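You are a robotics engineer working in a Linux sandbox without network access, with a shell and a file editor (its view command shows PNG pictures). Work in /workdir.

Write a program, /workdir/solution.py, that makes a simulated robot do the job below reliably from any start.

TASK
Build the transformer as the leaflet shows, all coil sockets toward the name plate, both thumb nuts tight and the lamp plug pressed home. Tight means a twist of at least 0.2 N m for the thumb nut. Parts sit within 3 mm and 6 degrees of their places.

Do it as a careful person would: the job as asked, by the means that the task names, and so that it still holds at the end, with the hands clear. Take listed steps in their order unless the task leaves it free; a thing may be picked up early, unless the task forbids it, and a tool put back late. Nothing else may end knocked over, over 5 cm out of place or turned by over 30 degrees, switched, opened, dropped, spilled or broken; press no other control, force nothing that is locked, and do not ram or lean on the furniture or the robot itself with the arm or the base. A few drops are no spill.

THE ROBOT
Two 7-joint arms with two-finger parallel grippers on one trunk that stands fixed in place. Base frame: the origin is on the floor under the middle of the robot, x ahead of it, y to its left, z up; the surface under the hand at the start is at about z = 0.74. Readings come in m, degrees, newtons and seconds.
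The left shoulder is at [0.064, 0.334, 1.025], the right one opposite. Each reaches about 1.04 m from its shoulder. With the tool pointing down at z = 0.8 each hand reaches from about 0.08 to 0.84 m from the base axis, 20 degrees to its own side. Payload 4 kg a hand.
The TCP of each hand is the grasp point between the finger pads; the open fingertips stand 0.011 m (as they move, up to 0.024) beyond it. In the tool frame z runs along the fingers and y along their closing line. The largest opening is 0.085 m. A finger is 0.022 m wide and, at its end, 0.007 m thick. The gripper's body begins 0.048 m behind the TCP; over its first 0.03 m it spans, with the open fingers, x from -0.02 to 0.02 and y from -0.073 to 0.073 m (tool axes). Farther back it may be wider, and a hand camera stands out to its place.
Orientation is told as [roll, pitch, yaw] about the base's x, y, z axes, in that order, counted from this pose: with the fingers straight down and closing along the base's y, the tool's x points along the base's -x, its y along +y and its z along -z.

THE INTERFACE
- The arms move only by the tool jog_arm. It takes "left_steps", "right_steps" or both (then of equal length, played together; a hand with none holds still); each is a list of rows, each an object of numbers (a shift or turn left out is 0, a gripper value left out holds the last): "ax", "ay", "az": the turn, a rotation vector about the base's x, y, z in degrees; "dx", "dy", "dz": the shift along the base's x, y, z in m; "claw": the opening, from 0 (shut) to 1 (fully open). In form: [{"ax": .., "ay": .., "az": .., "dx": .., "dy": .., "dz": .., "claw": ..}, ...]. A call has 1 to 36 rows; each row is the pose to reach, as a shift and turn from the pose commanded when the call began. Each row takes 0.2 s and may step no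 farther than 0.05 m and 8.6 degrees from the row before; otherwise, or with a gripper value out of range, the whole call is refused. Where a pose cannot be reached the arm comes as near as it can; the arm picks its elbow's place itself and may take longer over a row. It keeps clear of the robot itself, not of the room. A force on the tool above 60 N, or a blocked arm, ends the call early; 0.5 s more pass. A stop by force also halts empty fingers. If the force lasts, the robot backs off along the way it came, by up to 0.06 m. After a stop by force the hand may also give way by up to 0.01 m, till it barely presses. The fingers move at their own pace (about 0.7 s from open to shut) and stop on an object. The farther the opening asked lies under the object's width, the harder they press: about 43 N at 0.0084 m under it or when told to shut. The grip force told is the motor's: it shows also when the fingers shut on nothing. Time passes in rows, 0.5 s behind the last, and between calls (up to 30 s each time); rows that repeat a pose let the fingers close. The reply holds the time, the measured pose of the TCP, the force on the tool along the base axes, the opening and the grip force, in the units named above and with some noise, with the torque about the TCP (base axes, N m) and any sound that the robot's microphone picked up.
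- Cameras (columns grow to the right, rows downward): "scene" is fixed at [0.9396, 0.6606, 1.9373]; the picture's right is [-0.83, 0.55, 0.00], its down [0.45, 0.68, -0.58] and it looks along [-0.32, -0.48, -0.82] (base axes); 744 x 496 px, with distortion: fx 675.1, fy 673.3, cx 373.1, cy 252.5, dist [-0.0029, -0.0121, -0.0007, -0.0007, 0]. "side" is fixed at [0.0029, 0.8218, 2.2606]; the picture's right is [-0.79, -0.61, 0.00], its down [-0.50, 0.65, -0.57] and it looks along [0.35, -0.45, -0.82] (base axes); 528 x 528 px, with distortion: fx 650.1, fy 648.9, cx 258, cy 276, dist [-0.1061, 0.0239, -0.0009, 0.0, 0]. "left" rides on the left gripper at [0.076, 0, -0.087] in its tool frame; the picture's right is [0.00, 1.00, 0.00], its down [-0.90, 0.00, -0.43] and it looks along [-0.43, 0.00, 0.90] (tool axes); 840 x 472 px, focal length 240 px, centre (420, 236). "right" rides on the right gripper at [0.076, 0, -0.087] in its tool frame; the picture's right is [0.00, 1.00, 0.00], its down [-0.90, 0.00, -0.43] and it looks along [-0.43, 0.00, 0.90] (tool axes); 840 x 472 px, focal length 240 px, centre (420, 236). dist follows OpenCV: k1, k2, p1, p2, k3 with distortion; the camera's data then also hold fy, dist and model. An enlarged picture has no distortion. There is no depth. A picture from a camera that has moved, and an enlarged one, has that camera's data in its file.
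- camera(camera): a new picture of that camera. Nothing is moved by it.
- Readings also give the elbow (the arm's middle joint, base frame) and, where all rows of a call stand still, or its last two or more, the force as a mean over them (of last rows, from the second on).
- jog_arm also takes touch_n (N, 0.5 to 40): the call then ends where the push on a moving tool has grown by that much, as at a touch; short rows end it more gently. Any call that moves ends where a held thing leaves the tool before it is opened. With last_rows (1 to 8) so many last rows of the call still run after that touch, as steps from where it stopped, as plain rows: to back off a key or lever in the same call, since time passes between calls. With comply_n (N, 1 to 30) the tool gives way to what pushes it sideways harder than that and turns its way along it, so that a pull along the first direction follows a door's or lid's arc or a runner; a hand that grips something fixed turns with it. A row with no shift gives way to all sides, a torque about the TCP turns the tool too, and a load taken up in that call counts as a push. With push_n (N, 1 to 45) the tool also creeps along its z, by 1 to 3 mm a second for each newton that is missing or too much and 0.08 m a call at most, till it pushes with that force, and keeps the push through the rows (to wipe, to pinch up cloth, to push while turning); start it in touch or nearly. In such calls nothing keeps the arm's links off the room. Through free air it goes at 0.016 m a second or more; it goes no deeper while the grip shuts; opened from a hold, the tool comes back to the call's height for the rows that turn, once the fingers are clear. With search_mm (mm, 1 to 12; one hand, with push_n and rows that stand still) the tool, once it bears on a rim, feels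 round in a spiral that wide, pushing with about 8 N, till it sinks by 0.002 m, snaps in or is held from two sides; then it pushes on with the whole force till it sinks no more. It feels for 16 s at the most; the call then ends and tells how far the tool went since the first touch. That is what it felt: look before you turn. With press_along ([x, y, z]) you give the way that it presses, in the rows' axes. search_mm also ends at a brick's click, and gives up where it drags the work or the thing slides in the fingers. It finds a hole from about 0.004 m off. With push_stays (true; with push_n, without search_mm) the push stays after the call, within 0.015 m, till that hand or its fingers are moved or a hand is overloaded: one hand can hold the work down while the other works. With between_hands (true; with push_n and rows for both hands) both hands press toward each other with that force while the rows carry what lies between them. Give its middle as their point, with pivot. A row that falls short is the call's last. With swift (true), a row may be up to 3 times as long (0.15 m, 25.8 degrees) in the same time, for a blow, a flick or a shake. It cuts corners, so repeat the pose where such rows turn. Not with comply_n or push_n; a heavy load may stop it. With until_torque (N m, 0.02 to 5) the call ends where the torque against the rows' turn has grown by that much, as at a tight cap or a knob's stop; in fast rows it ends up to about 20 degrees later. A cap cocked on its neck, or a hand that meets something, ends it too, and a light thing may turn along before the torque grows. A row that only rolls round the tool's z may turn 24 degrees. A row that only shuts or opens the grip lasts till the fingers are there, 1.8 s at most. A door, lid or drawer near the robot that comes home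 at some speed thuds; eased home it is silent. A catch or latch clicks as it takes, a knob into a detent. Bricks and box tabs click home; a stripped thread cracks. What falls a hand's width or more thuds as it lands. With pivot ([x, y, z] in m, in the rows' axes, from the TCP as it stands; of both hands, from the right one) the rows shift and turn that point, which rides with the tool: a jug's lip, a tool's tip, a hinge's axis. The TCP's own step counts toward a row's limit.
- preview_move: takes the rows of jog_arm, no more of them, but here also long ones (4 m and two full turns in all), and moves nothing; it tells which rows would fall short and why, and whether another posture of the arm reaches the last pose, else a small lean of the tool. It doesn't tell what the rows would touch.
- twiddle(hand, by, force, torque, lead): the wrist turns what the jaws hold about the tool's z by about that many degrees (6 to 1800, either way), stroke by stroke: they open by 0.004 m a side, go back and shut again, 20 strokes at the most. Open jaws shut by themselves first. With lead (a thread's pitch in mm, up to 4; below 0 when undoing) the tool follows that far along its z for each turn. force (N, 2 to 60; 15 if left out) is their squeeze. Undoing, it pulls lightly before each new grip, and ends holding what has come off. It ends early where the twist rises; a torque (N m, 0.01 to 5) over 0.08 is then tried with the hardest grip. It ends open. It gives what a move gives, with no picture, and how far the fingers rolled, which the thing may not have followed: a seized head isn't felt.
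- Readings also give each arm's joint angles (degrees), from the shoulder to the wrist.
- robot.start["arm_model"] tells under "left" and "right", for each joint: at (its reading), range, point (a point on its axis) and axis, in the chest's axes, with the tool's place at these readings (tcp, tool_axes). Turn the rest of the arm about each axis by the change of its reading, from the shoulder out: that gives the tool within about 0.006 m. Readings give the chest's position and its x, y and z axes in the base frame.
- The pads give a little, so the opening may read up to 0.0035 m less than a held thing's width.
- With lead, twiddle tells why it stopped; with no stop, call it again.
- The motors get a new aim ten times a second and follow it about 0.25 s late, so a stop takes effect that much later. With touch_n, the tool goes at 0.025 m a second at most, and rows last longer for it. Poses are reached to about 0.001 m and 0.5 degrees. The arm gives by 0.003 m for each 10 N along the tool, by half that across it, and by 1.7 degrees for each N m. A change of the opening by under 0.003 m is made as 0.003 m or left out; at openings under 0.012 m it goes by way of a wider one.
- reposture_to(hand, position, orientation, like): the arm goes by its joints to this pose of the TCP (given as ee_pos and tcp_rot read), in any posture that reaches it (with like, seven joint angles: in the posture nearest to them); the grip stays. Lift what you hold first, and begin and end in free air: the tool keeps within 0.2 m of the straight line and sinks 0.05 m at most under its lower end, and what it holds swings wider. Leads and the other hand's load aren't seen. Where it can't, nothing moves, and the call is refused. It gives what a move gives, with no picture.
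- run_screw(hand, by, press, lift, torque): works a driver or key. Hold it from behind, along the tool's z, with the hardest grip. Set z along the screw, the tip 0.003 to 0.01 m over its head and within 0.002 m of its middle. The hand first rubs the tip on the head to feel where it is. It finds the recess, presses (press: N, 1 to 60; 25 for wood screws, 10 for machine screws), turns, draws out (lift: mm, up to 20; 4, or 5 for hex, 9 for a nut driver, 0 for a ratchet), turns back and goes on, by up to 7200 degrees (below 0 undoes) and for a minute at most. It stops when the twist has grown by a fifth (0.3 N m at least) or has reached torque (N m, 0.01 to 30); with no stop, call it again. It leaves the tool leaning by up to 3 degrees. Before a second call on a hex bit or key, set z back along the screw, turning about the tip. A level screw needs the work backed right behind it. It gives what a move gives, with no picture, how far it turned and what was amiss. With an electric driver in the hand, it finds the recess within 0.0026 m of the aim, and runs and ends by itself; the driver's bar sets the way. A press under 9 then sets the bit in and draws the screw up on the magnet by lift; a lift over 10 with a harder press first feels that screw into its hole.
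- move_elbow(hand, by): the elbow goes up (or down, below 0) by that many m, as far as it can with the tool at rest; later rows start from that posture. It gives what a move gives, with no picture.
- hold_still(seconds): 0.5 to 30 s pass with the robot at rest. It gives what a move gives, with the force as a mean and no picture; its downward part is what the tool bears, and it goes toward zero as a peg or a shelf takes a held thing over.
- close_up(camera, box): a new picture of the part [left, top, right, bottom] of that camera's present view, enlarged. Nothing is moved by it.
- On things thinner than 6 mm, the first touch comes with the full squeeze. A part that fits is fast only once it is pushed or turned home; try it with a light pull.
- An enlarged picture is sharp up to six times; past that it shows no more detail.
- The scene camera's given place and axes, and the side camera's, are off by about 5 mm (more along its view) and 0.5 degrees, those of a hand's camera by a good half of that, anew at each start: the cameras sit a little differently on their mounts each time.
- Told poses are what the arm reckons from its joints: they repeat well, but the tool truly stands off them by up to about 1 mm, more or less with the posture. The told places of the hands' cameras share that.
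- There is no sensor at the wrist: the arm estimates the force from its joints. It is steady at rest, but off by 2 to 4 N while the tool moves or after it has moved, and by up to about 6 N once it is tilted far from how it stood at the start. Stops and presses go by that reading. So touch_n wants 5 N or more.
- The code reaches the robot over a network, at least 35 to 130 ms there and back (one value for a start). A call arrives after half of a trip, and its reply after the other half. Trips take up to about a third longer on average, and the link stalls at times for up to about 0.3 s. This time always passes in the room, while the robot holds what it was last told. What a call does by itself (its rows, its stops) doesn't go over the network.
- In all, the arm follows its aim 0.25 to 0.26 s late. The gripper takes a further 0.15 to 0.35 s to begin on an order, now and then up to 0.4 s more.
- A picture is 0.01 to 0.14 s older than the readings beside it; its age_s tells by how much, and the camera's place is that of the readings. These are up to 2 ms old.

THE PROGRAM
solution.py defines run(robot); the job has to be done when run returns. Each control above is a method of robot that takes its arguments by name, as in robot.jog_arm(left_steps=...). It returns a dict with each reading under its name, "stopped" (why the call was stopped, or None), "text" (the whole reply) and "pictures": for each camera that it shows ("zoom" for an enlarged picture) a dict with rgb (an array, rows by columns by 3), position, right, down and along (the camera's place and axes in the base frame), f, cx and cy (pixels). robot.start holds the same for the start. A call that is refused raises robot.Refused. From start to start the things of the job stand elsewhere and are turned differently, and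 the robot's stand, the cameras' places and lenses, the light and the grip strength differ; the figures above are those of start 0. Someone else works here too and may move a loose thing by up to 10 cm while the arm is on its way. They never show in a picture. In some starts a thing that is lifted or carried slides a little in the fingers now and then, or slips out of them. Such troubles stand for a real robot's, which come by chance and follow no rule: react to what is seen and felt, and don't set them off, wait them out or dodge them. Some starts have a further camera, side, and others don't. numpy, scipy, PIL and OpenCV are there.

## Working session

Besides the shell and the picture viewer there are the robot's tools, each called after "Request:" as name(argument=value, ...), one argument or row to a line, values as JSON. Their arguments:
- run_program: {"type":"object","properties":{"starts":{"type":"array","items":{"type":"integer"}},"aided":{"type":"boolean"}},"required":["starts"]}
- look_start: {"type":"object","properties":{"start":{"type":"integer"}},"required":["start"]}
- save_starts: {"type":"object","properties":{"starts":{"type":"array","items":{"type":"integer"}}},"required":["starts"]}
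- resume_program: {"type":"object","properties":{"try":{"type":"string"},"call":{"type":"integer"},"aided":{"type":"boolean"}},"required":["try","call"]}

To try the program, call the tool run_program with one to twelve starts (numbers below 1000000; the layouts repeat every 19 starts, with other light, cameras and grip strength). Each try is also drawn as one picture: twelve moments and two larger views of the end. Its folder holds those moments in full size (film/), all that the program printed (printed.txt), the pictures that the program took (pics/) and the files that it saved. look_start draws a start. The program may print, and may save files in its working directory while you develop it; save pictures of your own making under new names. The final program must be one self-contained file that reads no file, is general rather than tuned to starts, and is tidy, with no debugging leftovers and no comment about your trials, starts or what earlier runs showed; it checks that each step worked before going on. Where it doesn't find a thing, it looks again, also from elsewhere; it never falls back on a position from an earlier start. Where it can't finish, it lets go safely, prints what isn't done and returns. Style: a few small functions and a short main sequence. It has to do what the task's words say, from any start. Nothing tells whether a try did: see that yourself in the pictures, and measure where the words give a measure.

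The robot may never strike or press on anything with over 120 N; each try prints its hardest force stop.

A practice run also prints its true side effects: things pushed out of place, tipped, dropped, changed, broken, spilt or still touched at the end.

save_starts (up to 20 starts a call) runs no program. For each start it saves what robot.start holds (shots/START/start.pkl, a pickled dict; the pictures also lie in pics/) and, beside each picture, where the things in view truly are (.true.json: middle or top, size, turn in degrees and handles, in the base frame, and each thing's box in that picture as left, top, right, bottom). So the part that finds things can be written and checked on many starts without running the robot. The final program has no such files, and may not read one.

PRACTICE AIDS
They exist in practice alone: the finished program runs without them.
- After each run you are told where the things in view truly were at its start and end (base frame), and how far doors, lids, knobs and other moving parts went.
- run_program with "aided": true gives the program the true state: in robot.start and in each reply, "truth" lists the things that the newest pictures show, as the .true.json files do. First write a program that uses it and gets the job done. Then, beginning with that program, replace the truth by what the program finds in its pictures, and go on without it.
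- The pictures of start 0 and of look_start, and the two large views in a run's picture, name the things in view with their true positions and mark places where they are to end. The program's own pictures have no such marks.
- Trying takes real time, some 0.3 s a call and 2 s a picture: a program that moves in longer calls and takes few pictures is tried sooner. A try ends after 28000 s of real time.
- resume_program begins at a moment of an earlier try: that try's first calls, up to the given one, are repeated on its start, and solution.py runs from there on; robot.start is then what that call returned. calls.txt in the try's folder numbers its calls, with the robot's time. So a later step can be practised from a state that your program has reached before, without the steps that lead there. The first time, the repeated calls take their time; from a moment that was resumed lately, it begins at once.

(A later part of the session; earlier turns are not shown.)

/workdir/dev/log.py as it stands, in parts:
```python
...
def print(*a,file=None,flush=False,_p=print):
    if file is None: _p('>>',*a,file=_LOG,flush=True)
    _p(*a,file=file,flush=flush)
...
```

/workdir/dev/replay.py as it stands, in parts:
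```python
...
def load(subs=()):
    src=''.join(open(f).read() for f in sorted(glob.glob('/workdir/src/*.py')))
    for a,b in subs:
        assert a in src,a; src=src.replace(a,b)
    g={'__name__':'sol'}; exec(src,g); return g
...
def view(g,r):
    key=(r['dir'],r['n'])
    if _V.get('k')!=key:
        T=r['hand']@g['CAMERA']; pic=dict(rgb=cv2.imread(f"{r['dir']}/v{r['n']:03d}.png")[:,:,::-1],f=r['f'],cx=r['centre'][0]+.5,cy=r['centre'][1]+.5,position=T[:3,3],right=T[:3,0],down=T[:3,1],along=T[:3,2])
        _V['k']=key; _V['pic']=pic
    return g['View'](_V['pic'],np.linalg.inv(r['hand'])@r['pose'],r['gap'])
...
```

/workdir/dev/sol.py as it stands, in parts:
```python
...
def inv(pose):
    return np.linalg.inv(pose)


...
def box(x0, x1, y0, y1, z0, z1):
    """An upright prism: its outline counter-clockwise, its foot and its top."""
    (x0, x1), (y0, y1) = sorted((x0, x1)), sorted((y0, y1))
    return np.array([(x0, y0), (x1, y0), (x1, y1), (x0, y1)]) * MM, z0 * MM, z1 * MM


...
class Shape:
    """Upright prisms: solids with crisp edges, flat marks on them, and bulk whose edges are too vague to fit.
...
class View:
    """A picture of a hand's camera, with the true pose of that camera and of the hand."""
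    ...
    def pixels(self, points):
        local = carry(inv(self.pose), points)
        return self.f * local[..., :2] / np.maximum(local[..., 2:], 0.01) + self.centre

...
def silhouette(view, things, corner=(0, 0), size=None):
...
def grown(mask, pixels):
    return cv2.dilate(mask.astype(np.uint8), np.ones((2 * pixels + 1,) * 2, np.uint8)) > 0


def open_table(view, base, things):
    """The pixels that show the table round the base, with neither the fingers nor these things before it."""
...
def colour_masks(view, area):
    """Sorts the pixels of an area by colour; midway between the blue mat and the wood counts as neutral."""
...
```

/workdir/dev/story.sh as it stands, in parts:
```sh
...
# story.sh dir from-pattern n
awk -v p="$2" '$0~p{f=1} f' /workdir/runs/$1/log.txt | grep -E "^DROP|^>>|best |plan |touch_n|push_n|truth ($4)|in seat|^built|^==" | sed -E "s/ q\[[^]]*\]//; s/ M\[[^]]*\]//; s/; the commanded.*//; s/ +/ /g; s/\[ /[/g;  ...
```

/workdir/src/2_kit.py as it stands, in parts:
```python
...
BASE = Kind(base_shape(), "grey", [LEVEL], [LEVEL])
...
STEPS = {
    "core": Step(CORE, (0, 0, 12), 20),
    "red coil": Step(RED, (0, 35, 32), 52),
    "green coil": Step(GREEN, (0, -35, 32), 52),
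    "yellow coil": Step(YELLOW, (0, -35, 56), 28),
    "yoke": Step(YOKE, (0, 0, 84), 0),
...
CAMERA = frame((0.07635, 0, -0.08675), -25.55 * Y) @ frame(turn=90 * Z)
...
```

```bash
cd /workdir/runs && for s in 66 61; do grep -B2 "isn't in the fingers" 023_start$s/log.txt | grep "jog" | sed -E "s/ q\[[^]]*\]//; s/ +/ /g" | cut -c1-150; done; awk '/^DROP/{f=1} f' 023_start59/log.txt | grep -E "truth (clamp|horse)|found|>>|plan|STOP|\|S" | sed -E "s/ q\[[^]]*\]//; s/ M\[[^]]*\]//; s/; the commanded.*//; s/ +/ /g; s/\[ /[/g; s/'foot_top_z': //; s/\([0-9, ]+\) \{/{/; s/ stopped in.*/ STOP/" | cut -c1-215 | head -40 | awk 'NR<6||NR>14'; cd 023_start56; ls f*CORE* | head -20 | tr '\n' ' '; grep -n "found" log.txt | cut -c1-250 | head -5
```

```text
 #151 t362.6 r jog_4 -> [511. -18.4 771. ] [ 15.1 60.2 -45.4] F[ 5.5 -2.4 4.1] M[0.43 0.15 0.47] g60.5/37.1 L0.18 
 #203 t488.7 r jog_4 -> [508.4 -18.5 771.1] [ 16. 60. -46.1] F[ 7. -2.6 3.5] M[0.52 0.4 0.59] g60.5/36.9 L0.21 
 #247 t587.1 r jog_4 -> [509.5 -17.3 770. ] [ 7.7 59.8 -48.3] F[ 4.2 -1.4 1.1] M[0.44 0.05 0.37] g58.0/36.8 L0.12 
 #303 t717.1 r jog_4 -> [508.8 -17.8 769.4] [ 7.7 59.8 -48.8] F[ 5.1 -1.1 2. ] M[0.36 0.26 0.48] g58.0/36.7 L0.22 
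 #207 t481.7 l jog_4 -> [445.4 272.8 778. ] [ -0.1 -30. -115.3] F[-0.8 0.7 2.1] M[ 0.12 0.21 -0.08] g54.9/42.8 L0.20 
 #249 t589.5 l jog_4 -> [448.3 271.1 777.7] [ -0.2 -29.8 -114.5] F[ 1.6 -0.7 2. ] M[ 0.29 0.31 -0.18] g54.9/42.5 L0.20 
 truth horseshoe core (485, 114, 757) -63.0 {'tilt': 101, [0.74, 0.774]}
 truth clamp bar (452, 85, 745) 39.0 {'tilt': 0, [0.74, 0.75]}
>> core: dev drop
 found {'yoke': [717, -173, 750], 'left nu': [544, 176, 747], 'right n': [526, -289, 747], 'yellow ': [557, -382, 752], 'red coi': [761, 162, 764], 'core': [480, 114, 750], 'green c': [361, -95, 752], 'lamp pl': [43
 plan core at [454. 98.8 763.9] [-179.21 78.98 -152.38]: left w20 [483.6 153. 767.7] [0. -45. -153.15] -> [571.8 -74.1 801.2] [0.02 55.96 -179.85] 0.0s
 truth horseshoe core (416, 10, 759) -90.0 {'tilt': 91, [0.748, 0.771]}
 #144 t299.2 l jog_14 {'touch_n': 10} -> [416.3 -24.1 779.3] [-0.7 10.4 -179.9] F[1. -0.2 -5.3] g20.1/49.9 L0.31 STOP
 truth horseshoe core (417, 10, 757) -90.0 {'tilt': 94, [0.74, 0.774]}
 plan core at [379.7 11. 750. ] [-0. 90. 0.]: left w20 [427.9 46. 766.6] [0. -30. 180.] -> [568.7 -74. 800.2] [-0.04 59.94 179.96] 0.1s
>> core: the core isn't where it was
 found {'left nu': [526, -290, 747], 'yoke': [718, -175, 750], 'right n': [544, 173, 747], 'yellow ': [556, -381, 752], 'core': [415, 8, 750], 'red coi': [762, 162, 764], 'green c': [364, -93, 752], 'lamp pl': [367,
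 plan core at [381.2 10. 759.8] [127.31 83.09 127.83]: left w20 [432.4 45.4 771.7] [0. -45. -179.68] -> [573. -72.9 802.7] [-0.63 49.12 174.03] 0.1s
 plan core at [381.1 10. 759.5] [127.3 83.09 127.87]: left w20 [432.3 45.5 771.4] [0. -45. -179.62] -> [573. -72.9 802.7] [-0.63 49.12 174.03] 0.1s
>> core: the fingers met something on the way to the core
 truth horseshoe core (417, 9, 757) -90.0 {'tilt': 94, [0.74, 0.774]}
 found {'yoke': [716, -173, 750], 'left nu': [544, 176, 747], 'right n': [526, -289, 747], 'yellow ': [557, -382, 752], 'red coi': [761, 162, 764], 'core': [417, 8, 750], 'green c': [361, -95, 752], 'lamp pl': [367,
 plan core at [381.8 9.9 759.6] [128.35 83.15 128.77]: left w20 [433.1 45.2 771.4] [0. -45. -179.77] -> [573. -73. 802.7] [-0.63 49.18 174.16] 0.1s
 plan core at [381.6 9.8 759.7] [128.33 83.16 128.85]: left w20 [432.8 45.2 771.5] [0. -45. -179.68] -> [573. -73. 802.7] [-0.63 49.18 174.16] 0.2s
>> core: the fingers met something on the way to the core
 truth horseshoe core (418, 9, 757) -90.0 {'tilt': 94, [0.74, 0.774]}
 found {'left nu': [544, 175, 747], 'yoke': [717, -174, 750], 'right n': [527, -288, 747], 'yellow ': [557, -382, 752], 'red coi': [761, 162, 764], 'green c': [362, -97, 752], 'core': [418, 9, 750], 'lamp pl': [511,
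 plan core at [382.6 9.6 759.6] [127.99 83.32 128.26]: left w20 [434. 44.8 771.5] [0. -45. -179.92] -> [573. -73. 802.7] [-0.6 49.05 174.29] 0.1s
 plan core at [382.4 9.4 759.1] [127.92 83.31 128.36]: left w20 [433.7 44.7 771. ] [0. -45. -179.75] -> [573. -73. 802.7] [-0.6 49.04 174.28] 0.0s
>> core: the fingers met something on the way to the core
 truth horseshoe core (419, 8, 757) -90.0 {'tilt': 94, [0.74, 0.774]}
 found {'left nu': [544, 175, 747], 'yoke': [718, -173, 750], 'right n': [525, -290, 747], 'yellow ': [556, -381, 752], 'red coi': [761, 162, 764], 'core': [418, 7, 750], 'green c': [365, -97, 752], 'lamp pl': [367,
 plan core at [383.5 9.2 759.5] [127.53 83.33 127.69]: left w20 [435. 44.3 771.5] [0. -45. 179.97] -> [573. -73. 802.7] [-0.59 49. 174.27] 0.1s
 plan core at [383.2 9.1 759.2] [127.56 83.33 127.82]: left w20 [434.6 44.3 771.2] [0. -45. -179.93] -> [573. -73. 802.7] [-0.59 49. 174.27] 0.1s
>> core: the fingers met something on the way to the core
>> the core can't be built in; not done: core, red coil, green coil, yellow coil, yoke, clamp bar, left nut, right nut, lamp plug
f039_CORE.jpg f043_CORE.jpg f066_CORE.jpg f068_CORE.jpg f085_CORE.jpg f087_CORE.jpg f111_CORE.jpg f114_CORE.jpg f117_CORE.jpg f120_CORE.jpg f123_CORE.jpg f128_CORE.jpg f151_CORE.jpg f153_CORE.jpg f170_CORE.jpg f172_CORE.jpg f196_CORE.jpg f199_CORE.jpg f202_CORE.jpg f205_CORE.jpg 52:   found {'clamp b': [752, 32, 745], 'core': [671, 198, 775], 'yellow ': [484, -12, 752], 'yoke': [500, 116, 750], 'green c': [629, -210, 752], 'left nu': [435, 280, 747], 'red coi': [628, 301, 764], 'right n': [435, -209, 747], 'lamp pl': [496, -
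99:   found {'clamp b': [753, 30, 744], 'yellow ': [483, -12, 751], 'yoke': [500, 116, 749], 'green c': [630, -210, 751], 'left nu': [435, -210, 746], 'red coi': [628, 301, 763], 'right n': [436, 280, 746], 'lamp pl': [495, -135, 748]}
126:   found {'clamp b': [752, 31, 745], 'yellow ': [481, -11, 752], 'yoke': [500, 116, 750], 'left nu': [436, 281, 747], 'green c': [630, -210, 752], 'right n': [435, -210, 747], 'red coi': [628, 300, 764], 'lamp pl': [496, -137, 749]}
154:   found {'red coi': [629, 301, 763], 'clamp b': [753, 30, 744], 'yellow ': [484, -13, 751], 'yoke': [501, 116, 749], 'left nu': [435, -211, 746], 'right n': [437, 281, 746], 'green c': [628, -208, 751], 'lamp pl': [494, -133, 748], 'core': [645,
210:   found {'clamp b': [753, 30, 744], 'yoke': [501, 117, 749], 'yellow ': [483, -12, 751], 'green c': [630, -211, 751], 'red coi': [628, 301, 763], 'left nu': [435, -212, 746], 'right n': [436, 279, 746], 'lamp pl': [496, -135, 748]}
```

```bash
cd /workdir/runs && for d in 019_* 021_* 022_* 023_*; do t=$(grep "truth iron yoke" $d/log.txt | tail -1 | grep -o "'tilt': [0-9]*"); b=$(grep "truth clamp bar" $d/log.txt | tail -1 | grep -o "'tilt': [0-9]*"); n=$(grep -c "^>> yoke" $d/log.txt); m=$(grep -c "^>> clamp" $d/log.txt); [ $n -gt 0 -o $m -gt 0 ] && echo "$d yoke:$n $t bar:$m $b"; done; ls /workdir/pics /workdir/dev | tr '\n' ' '
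```

```text
019_start22 yoke:1 'tilt': 0 bar:0 'tilt': 0
019_start25 yoke:1 'tilt': 0 bar:0 'tilt': 0
019_start26 yoke:5 'tilt': 0 bar:0 'tilt': 0
022_start40 yoke:0 'tilt': 0 bar:1 'tilt': 0
022_start47 yoke:1 'tilt': 0 bar:0 'tilt': 0
022_start48 yoke:1 'tilt': 0 bar:0 'tilt': 0
022_start51 yoke:2 'tilt': 0 bar:0 'tilt': 0
023_start57 yoke:7 'tilt': 0 bar:0 'tilt': 0
023_start58 yoke:7 'tilt': 0 bar:0 'tilt': 0
023_start60 yoke:0 'tilt': 0 bar:7 'tilt': 88
023_start61 yoke:0 'tilt': 0 bar:7 'tilt': 180
023_start64 yoke:1 'tilt': 0 bar:0 'tilt': 0
023_start65 yoke:1 'tilt': 0 bar:0 'tilt': 0
023_start66 yoke:7 'tilt': 0 bar:0 'tilt': 0
/workdir/dev: arm.py arm_ns.py build.sh cal.py chk.py chk2.py col.py collect.py drop.py ds.py e1.py e2.py e3.py e4.py e5.py e6.py ed.py elb.py empty.py ev1.py ev2.py ev3.py ev4.py ev5.py ev6.py fitbase.py fitbase2.py fitdev.py fitpad.py fitparts.py geo.py hold2.py hold3.py holds.py lab.py lab2.py lib0.py log.py mont.py ov.py pl.py pl2.py plugfit.py qq.sh qs.py replay.py resume.sh seats.py slips.py sol.py story.sh sum.sh sv.py svv.py t_drop.py t_nut.py t_six.py t_stock.py t_survey.py t_twist.py topng.py tri.py truth.py  /workdir/pics: 
```

```bash
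cd /workdir/dev && cat > warm.py <<'EOF'
from replay import *
g=load([("    neutral, copper =","    view.wgl=warmth,green,light\n    neutral, copper =")]); globals().update({k:g[k] for k in 'frame inv BASE STEPS silhouette grown Shape box CAMERA View open_table colour_masks'.split()})
ims=[]
for d in ['023_start57','023_start58','023_start66','023_start65','023_start60','023_start67']:
    f=sorted(glob.glob(f'/workdir/runs/{d}/survey*.pkl'),key=lambda s:int(s.split('survey')[1][:-4]))[-2]
    *V,base,leaf,built,sought=pickle.load(open(f,'rb'))
    rgb,fo,c,hand,pose=V[1]; T=hand@CAMERA
    v=View(dict(rgb=rgb,f=fo,cx=c[0]+.5,cy=c[1]+.5,position=T[:3,3],right=T[:3,0],down=T[:3,1],along=T[:3,2]),inv(hand)@pose,.085)
    things=[(BASE.shape,base)]+[(STEPS[n].kind.shape,base@p) for n,p in built.items()]
    colour_masks(v,open_table(v,base,things)); w,gr,l=v.wgl
    pl=(silhouette(v,[(Shape([box(-45,47,-99,99,0,12)]),base)])>0)&~grown(silhouette(v,things[1:]),3)
    print(d,sought,'plate w',np.percentile(w[pl],[5,25,50,75,95]).round(2),'l',np.percentile(l[pl],[5,50,95]).round(2))
    u=v.pixels(base[:3,3]).astype(int); s=np.s_[max(u[1]-70,0):u[1]+70,max(u[0]-130,0):u[0]+130]
    a=rgb[s][:,:,::-1]; b=cv2.applyColorMap(np.uint8(np.clip((w[s]+.5)*255,0,255)),cv2.COLORMAP_JET)
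    ims.append(np.vstack([cv2.resize(x,(520,280),interpolation=cv2.INTER_NEAREST) for x in(a,b)]))
cv2.imwrite('/tmp/m.png',np.vstack([np.hstack(ims[:3]),np.hstack(ims[3:])]))
EOF
python3 warm.py 2>&1 | tail -8
```

```text
023_start57 yoke plate w [-0.22 -0.14 -0.13 -0.12 -0.06] l [-0.68 -0.35 -0.15]
023_start58 yoke plate w [-0.16 -0.13 -0.12 -0.11 -0.02] l [-0.77 -0.35 -0.1 ]
023_start66 yoke plate w [-0.21 -0.14 -0.13 -0.12 -0.02] l [-0.74 -0.31 -0.1 ]
023_start65 right nut plate w [-0.2  -0.13 -0.12 -0.11 -0.08] l [-0.76 -0.36 -0.14]
023_start60 clamp bar plate w [-0.21 -0.13 -0.12 -0.11 -0.04] l [-0.81 -0.43 -0.11]
023_start67 lamp plug plate w [-0.24 -0.15 -0.13 -0.12 -0.1 ] l [-0.7  -0.39 -0.16]
```

View /tmp/m.png

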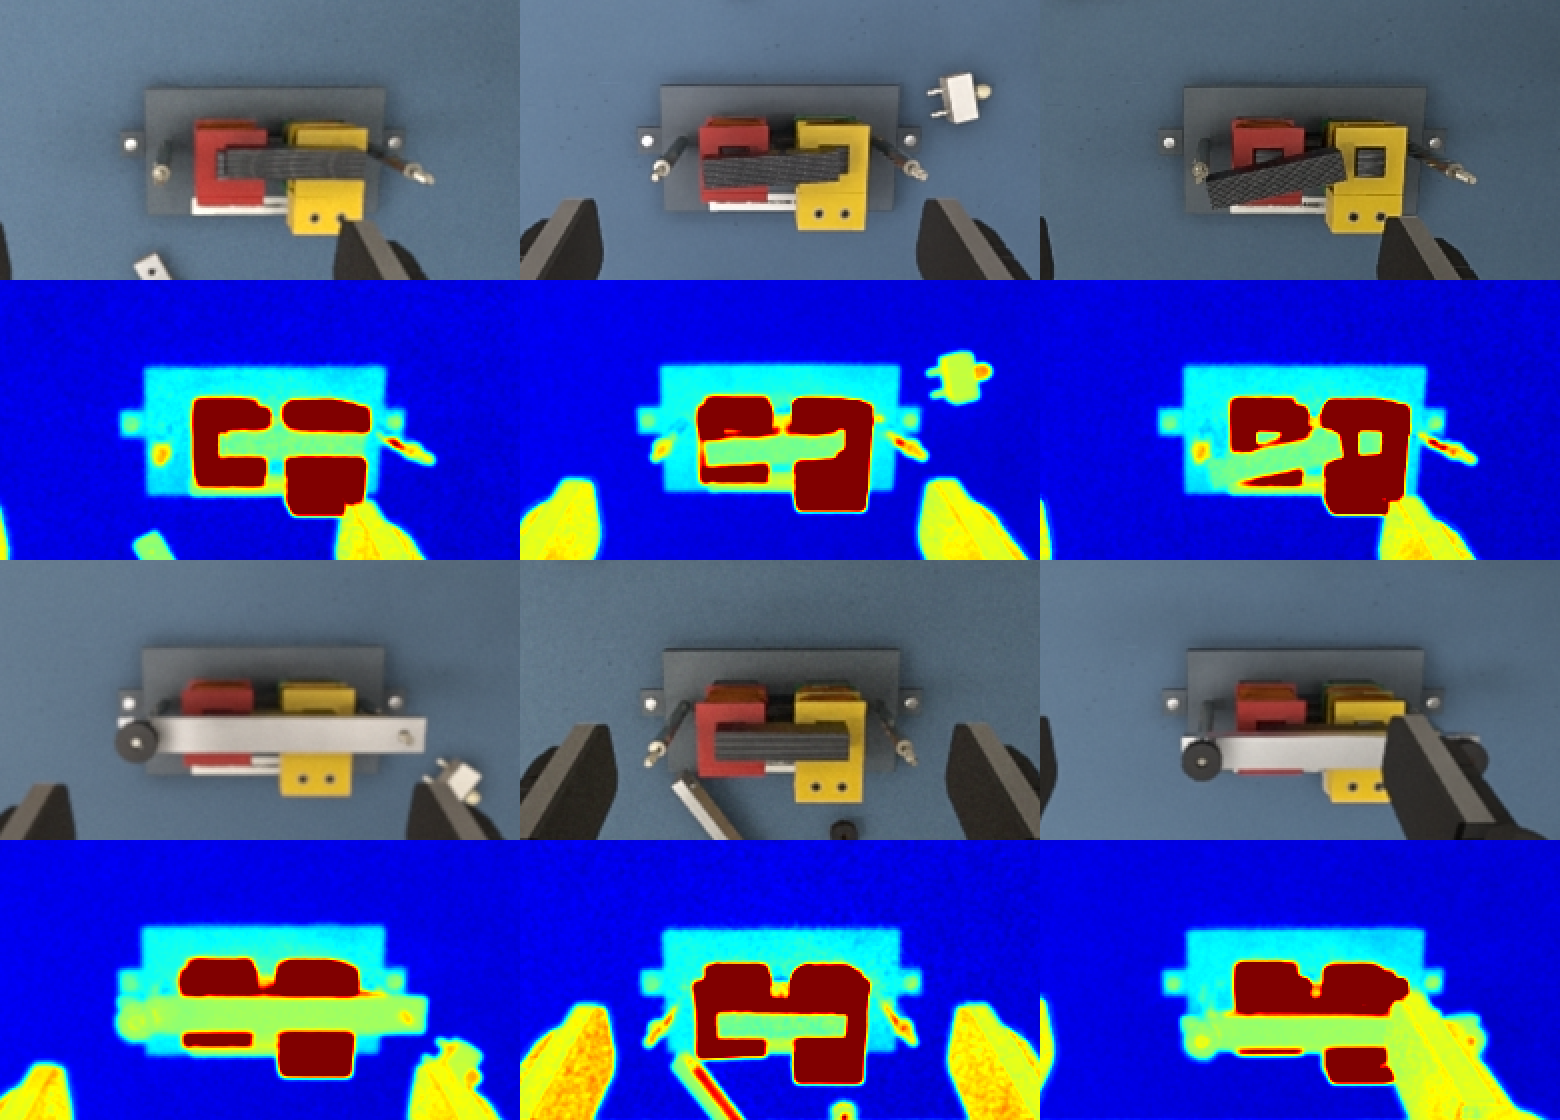

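```bash
cd /workdir; wc -l src/*.py; cat src/1_geometry.py src/2*.py
```

```text
  170 src/1_geometry.py
  116 src/2_kit.py
  235 src/3_vision.py
  151 src/4_arm.py
  191 src/5_bench.py
  100 src/6_plan.py
  335 src/7_work.py
 1298 total
"""Builds the demountable transformer: core, three coils, yoke, clamp bar, two thumb nuts, lamp plug.

Things are found by colour in wide pictures of the hand cameras and measured by fitting their edges in
enlarged ones. Poses are 4x4 matrices in m, angles are in degrees, shapes are given in mm.
"""
from collections import namedtuple
from functools import lru_cache
from itertools import product

import cv2
import numpy as np
from scipy.ndimage import maximum_filter1d, uniform_filter1d
from scipy.spatial.transform import Rotation

MM = 0.001
X, Y, Z = np.eye(3)


class Setback(Exception):
    """A step did not work out; it may be tried again."""


# ---------------------------------------------------------------- geometry

def frame(at=(0, 0, 0), turn=(0, 0, 0)):
    """A pose from a place and a rotation vector."""
    pose = np.eye(4)
    pose[:3, :3] = cv2.Rodrigues(np.radians(np.asarray(turn, float)))[0]
    pose[:3, 3] = at
    return pose


def inv(pose):
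    return np.linalg.inv(pose)


def carry(pose, points):
    return np.asarray(points) @ pose[:3, :3].T + pose[:3, 3]


def raised(pose, by):
    return frame(by * Z) @ pose


def nudged(pose, by):
    """The pose shifted (mm) and turned about its own origin, both along the outer axes."""
    return frame(pose[:3, 3] + by[:3] * MM, by[3:6]) @ frame(-pose[:3, 3]) @ pose


def turn_of(pose):
    return Rotation.from_matrix(pose[:3, :3]).as_rotvec(degrees=True)


def apart(a, b):
    """Distance and angle between two poses."""
    return np.linalg.norm(a[:3, 3] - b[:3, 3]), np.linalg.norm(turn_of(inv(a) @ b))


def unit(v):
    return v / np.maximum(np.linalg.norm(v, axis=-1, keepdims=True), 1e-12)


def wrap(angle):
    return (angle + 180) % 360 - 180


def heading(v):
    return np.degrees(np.arctan2(v[1], v[0]))


def box(x0, x1, y0, y1, z0, z1):
    """An upright prism: its outline counter-clockwise, its foot and its top."""
    (x0, x1), (y0, y1) = sorted((x0, x1)), sorted((y0, y1))
    return np.array([(x0, y0), (x1, y0), (x1, y1), (x0, y1)]) * MM, z0 * MM, z1 * MM


def rod(x, y, radius, z0, z1):
    angles = np.linspace(0, 2 * np.pi, 20 if radius > 2 else 10, endpoint=False)
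    return np.c_[x + radius * np.cos(angles), y + radius * np.sin(angles)] * MM, z0 * MM, z1 * MM


def prism_planes(outline, z0, z1):
    out = unit(np.roll(outline, -1, 0) - outline) @ [[0, -1], [1, 0]]
    return np.vstack([np.c_[out, np.zeros(len(out)), -(out * outline).sum(1)], [0, 0, -1, z0], [0, 0, 1, -z1]])


def prism_edges(outline, z0, z1, pitch, most):
    """Points along the edges of a prism, their directions, and the normals of their two faces."""
    normals, rows = prism_planes(outline, z0, z1)[:-2, :3], []
    for i, (corner, after) in enumerate(zip(outline, np.roll(outline, -1, 0))):
        lines = [((*corner, z1), (*after, z1), Z)]
        if z1 > z0:
            lines += [((*corner, z0), (*after, z0), -Z), ((*corner, z0), (*corner, z1), normals[i - 1])]
        for a, b, other in lines:
            way = np.subtract(b, a)
            count = np.clip(round(np.linalg.norm(way) / pitch), 1, most)
            rows += [(a + way * (k + 0.5) / count, unit(way), normals[i], other) for k in range(count)]
    return np.array(rows).transpose(1, 0, 2)


def egg_edges(z, radius, half_height):
    """The same for a fine mesh on an upright egg."""
    radii, rows = np.array([radius, radius, half_height]), []
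    for up, about in product(range(-30, 80, 15), range(0, 360, 15)):
        out, east, north = (frame(turn=about * Z) @ frame(turn=-up * Y))[:3, :3].T
        rows += [((z * Z + out * radii) * MM, *unit(np.array([along * radii, (out + aside) / radii, (out - aside) / radii])))
                 for along, aside in ((east, 0.13 * north), (north, 0.13 * east * np.cos(np.radians(up))))]
    return np.array(rows).transpose(1, 0, 2)


class Shape:
    """Upright prisms: solids with crisp edges, flat marks on them, and bulk whose edges are too vague to fit.

    eggs are round bodies, fitted by their outline. grain is the width (mm) of a pattern on the faces that must not
    be taken for edges, and most is how many points an edge may have, so that long edges don't outvote short ones.
    """

    def __init__(self, solids, marks=(), bulk=(), eggs=(), grain=0.4, most=16):
        prisms, self.grain = [*solids, *bulk], grain
        planes = [prism_planes(*prism) for prism in prisms]
        self.planes, self.firsts = np.vstack(planes), np.cumsum([0] + [len(p) for p in planes[:-1]])
        self.hulls = [np.array([(*c, z) for c in outline for z in (z0, z1)]) for outline, z0, z1 in prisms]
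        self.skin = np.vstack(self.hulls + [prism_edges(*prism, 5 * MM, 99)[0] for prism in prisms if len(prism[0]) < 9]
                              + [np.linspace(h[0::2].mean(0), h[1::2].mean(0), 20) for h in self.hulls])
        self.low, self.high = self.skin.min(0), self.skin.max(0)
        self.middle, self.radius = (self.low + self.high) / 2, np.linalg.norm(self.high - self.low) / 2
        edges = [self.exposed(prism_edges(*prism, 1.5 * MM, most)) for prism in solids]
        edges += [prism_edges(*mark, 1.5 * MM, most) for mark in marks] + [egg_edges(*egg) for egg in eggs]
        self.points, self.tangents, self.side_a, self.side_b = np.hstack([np.zeros((4, 0, 3))] + edges)

    def exposed(self, edges):
        """Drops the edge points that lie flush with another prism or inside it."""
        points, _, a, b = edges
        filled = sum(self.distance(points + 0.2 * MM * side) < 0 for side in (a - b, b - a, a + b))
        return edges[:, (filled % 2 == 0) | ((a * b).sum(1) > 0.5) & (filled < 3)]

    def distance(self, points):
        heights = points @ self.planes[:, :3].T + self.planes[:, 3]
        return np.maximum.reduceat(heights, self.firsts, axis=1).min(1)

    def hides(self, points, eye):
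        """Which points have this shape between them and the eye."""
        heights = points @ self.planes[:, :3].T + self.planes[:, 3] + 0.05 * MM
        slopes = (eye - points) @ self.planes[:, :3].T + 1e-12
        enter = np.maximum.reduceat(np.where(slopes < 0, -heights / slopes, 0), self.firsts, axis=1)
        leave = np.minimum.reduceat(np.where(slopes > 0, -heights / slopes, 1), self.firsts, axis=1)
        return ((np.maximum(enter, 0) < leave) & (leave < 1)).any(1)

    def seen_from(self, eye):
        """The edge points in view; of a round wall only its outline counts."""
        rays = eye - self.points
        round_wall = (self.side_a * self.side_b).sum(1) > 0.5
        seen = ~round_wall | ((rays * self.side_a).sum(1) * (rays * self.side_b).sum(1) < 0)
        seen[seen] = ~self.hides(self.points[seen], eye)
        return seen


def clearance(shape, pose, things, table=0.0):
    """How near a shape comes to the table or any of the things (shape, pose), counted up to 0.04 m."""
    least = min(0.04, (shape.skin @ pose[2, :3]).min() + pose[2, 3] - table)
    for other, place in things:
        for a, b, between in ((shape, other, inv(place) @ pose), (other, shape, inv(pose) @ place)):
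            middle = carry(between, a.middle)
            if np.linalg.norm(middle - np.clip(middle, b.low, b.high)) > a.radius + max(least, 0):
                break
            points = carry(between, a.skin)
            points = points[((points > b.low - least) & (points < b.high + least)).all(1)]
            if len(points):
                least = min(least, b.distance(points).min())
    return least


# ---------------------------------------------------------------- the kit
# The base's origin is on the table between its studs, with the name plate toward -x. A part's axes
# are the base's when it is built in. Its rests are the ways in which it can lie, the usual one first;
# its twins are the turns that leave it looking the same.

Kind = namedtuple("Kind", "shape colour rests twins pinches", defaults=((), ()))
Step = namedtuple("Step", "kind seat slide proud", defaults=(0,))
BOTH = (-1, 1)
LEVEL, HALF_TURN = frame(), frame(turn=180 * Z)
ON_SIDE, ON_BACK, UPSIDE_DOWN = frame(turn=90 * X), frame(turn=90 * Y), frame(turn=180 * X)


def pinch(x, y, z, axis, width):
    """Where the jaws can take a part: the middle between them, their closing line and their opening."""
    return np.array([x, y, z]) * MM, axis, width * MM


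def coil(colour, height, front, label, sockets=()):
    marks = [box(-10.75, 10.75, -10.75, 10.75, z, z) for z in (0, height)]
    marks += [(np.array([(-front, -20.2), (-front, 20.2)]) * MM, *np.array(label) * MM), *sockets]
    shape = Shape([box(-24, 24, -24, 24, z, z + 2.3) for z in (0, height - 2.3)] + [box(-front, -24, -24, 24, 0, height)],
                  marks, [box(-24, 21, -21, 21, 2.3, height - 2.3)])
    pinches = [pinch(12 - front / 2, 0, height / 2, X, 24 + front), pinch(-38 if sockets else 0, 0, height / 2, Y, 48)]
    return Kind(shape, colour, [LEVEL, ON_SIDE, inv(ON_SIDE), ON_BACK, inv(ON_BACK), UPSIDE_DOWN], [LEVEL], pinches)


def base_shape():
    solids, marks = [box(-61, 47, -99, 99, 0, 12)], [box(-60, -45.7, -60, 60, 12.2, 12.2)]
    for s in BOTH:
        solids += [box(t * 12.2, t * 22.8, s * 20.1, s * 55.7, 12, 32) for t in BOTH]
        solids += [box(-10.4, 10.4, s * 45.4, s * 55.7, 12, 32), rod(0, s * 82, 5.4, 12, 104), rod(0, s * 82, 2.85, 104, 125)]
        marks += [rod(0, s * 112, 4.5, 7.7, 7.7)]
    return Shape(solids, marks, [box(-12, 12, -123, 123, 0, 4)], most=50)


BASE = Kind(base_shape(), "grey", [LEVEL], [LEVEL])
HOLDER = Kind(Shape([box(-20, 20, -30, 30, 0, 20)]), "tan", [LEVEL], [LEVEL, HALF_TURN])
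LEAFLET = Shape([], bulk=[(np.array([(-0.005, 0), (0.19, 0), (0.125, 0.275)]), -0.22, 0.22)])  # its z lies level
CORE = Kind(Shape([box(-10, 10, -45, 45, 0, 20)] + [box(-10, 10, s * 25, s * 45, 20, 71) for s in BOTH],
                  [box(-9.7, 9.7, s * 26.2, s * 43.8, 72, 72) for s in BOTH], grain=1.3),
            "dark", [LEVEL, ON_BACK], [LEVEL, HALF_TURN],
            [pinch(0, 0, 16, X, 20)] + [pinch(0, s * 35, 40, Y, 20) for s in BOTH])
RED, GREEN = coil("red", 48, 31, (14.2, 21.5)), coil("green", 24, 31, (14.2, 21.5))
YELLOW = coil("yellow", 24, 52, (7.3, 16.7), [rod(-40, s * 9.5, 4.3, 24.3, 24.3) for s in BOTH])
YOKE = Kind(Shape([box(-10, 10, -45, 45, 0, 20)], grain=1.3), "dark", [LEVEL], [LEVEL, HALF_TURN], [pinch(0, 0, 12, X, 20)])
BAR = Kind(Shape([box(-11, 11, -95, 95, 0, 10)], [rod(0, s * 82, 3.85, 10, 10) for s in BOTH]),
           "light", [LEVEL], [LEVEL, HALF_TURN], [pinch(0, y, 5, X, 22) for y in (0, 25, -25)])
NUT = Kind(Shape([rod(0, 0, 12.4, 4.2, 14), rod(0, 0, 7.5, 0, 4.2)], [rod(0, 0, 3.4, z, z) for z in (0, 14)]), "dark",
           [LEVEL, ON_BACK, UPSIDE_DOWN], [frame(turn=angle * Z) for angle in range(0, 360, 30)],
           [pinch(0, 0, 11, frame(turn=angle * Z)[:3, 0], 26) for angle in range(0, 180, 30)])
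PLUG = Kind(Shape([box(-8.7, 8.7, -18.8, 18.8, 0, 19.8), rod(0, 0, 5.5, 19.8, 25)] + [rod(0, s * 9.5, 2, -14.5, 0) for s in BOTH],
                  bulk=[rod(0, 0, 4.1, 25, 35)], eggs=[(30.2, 5.9, 7.4)], most=26),
            "light", [inv(ON_BACK), ON_SIDE], [LEVEL, HALF_TURN], [pinch(0, 0, 14, Y, 38)])

# In the leaflet's order: each part's seat (mm from the base's origin), how far it slides to get there,
# and how much of that is left to screwing or pressing.
STEPS = {
    "core": Step(CORE, (0, 0, 12), 20),
    "red coil": Step(RED, (0, 35, 32), 52),
    "green coil": Step(GREEN, (0, -35, 32), 52),
    "yellow coil": Step(YELLOW, (0, -35, 56), 28),
    "yoke": Step(YOKE, (0, 0, 84), 0),
    "clamp bar": Step(BAR, (0, 0, 104), 22),
    "left nut": Step(NUT, (0, 82, 114), 12, 6),
    "right nut": Step(NUT, (0, -82, 114), 12, 6),
    "lamp plug": Step(PLUG, (-40, -35, 80), 15, 9),
}


def seat_of(name):
    return frame(np.array(STEPS[name].seat) * MM)


def lying(shape, rest, at, yaw):
    """The pose of a shape that rests on the table with its middle over a point of it."""
    centred = frame(turn=yaw * Z) @ rest @ frame(-shape.middle)
    return frame(at - carry(centred, shape.skin)[:, 2].min() * Z) @ centred


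# ---------------------------------------------------------------- the hand, in its tool frame

OPEN = 0.085
DOWN = frame(turn=180 * Y)
CAMERA = frame((0.07635, 0, -0.08675), -25.55 * Y) @ frame(turn=90 * Z)
PAD_AXES = frame(turn=90 * X)
PAD_OUTLINE = np.array([(-11, -26.3), (11, -26.3), (11, 7), (9.8, 9.8), (7, 11), (-7, 11), (-9.8, 9.8), (-11, 7)]) * MM
PADS = Shape([(PAD_OUTLINE, 42.65 * MM, 49.25 * MM), (PAD_OUTLINE, -49.25 * MM, -42.65 * MM)], most=30)


def tool(at, yaw=0.0, pitch=0.0):
    """A pose of the hand: fingers down, pitched about their closing line, then turned about the upright."""
    return frame(at, yaw * Z) @ frame(turn=pitch * Y) @ DOWN


def fingertip(gap):
    """How far the fingertips stand beyond the TCP; they swing forward as they close."""
    return np.sqrt(0.0575**2 - (gap / 2 - 0.0055)**2) - 0.033


@lru_cache(None)
def hand_shape(gap_mm):
    tip, half = fingertip(gap_mm * MM) / MM, gap_mm / 2
    bulk = [box(-20, 20, -73, 73, -100, -48), box(-41, 41, -41, 41, -300, -100), box(-61, -30, -18, 18, -136, -88),
            box(40, 108, -16, 16, -135, -88), box(40, 92, -46, 46, -190, -140)]
    for s in BOTH:
        bulk += [box(-7, 7, s * half, s * (half + 7), tip - 4, tip), box(-11, 11, s * half, s * (half + 7), tip - 40, tip - 3),
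                 box(-8, 8, s * (half + 6), s * (half + 15), tip - 42, tip - 6),
                 box(-17, 17, s * half, s * (half + 32), tip - 55, tip - 38),
                 box(-20, 20, s * min(half, 12), s * max(half + 32, 56), -50, tip - 53)]
    return Shape([], bulk=bulk)


def hand(gap):
    return hand_shape(round(min(gap, OPEN) / MM))
```

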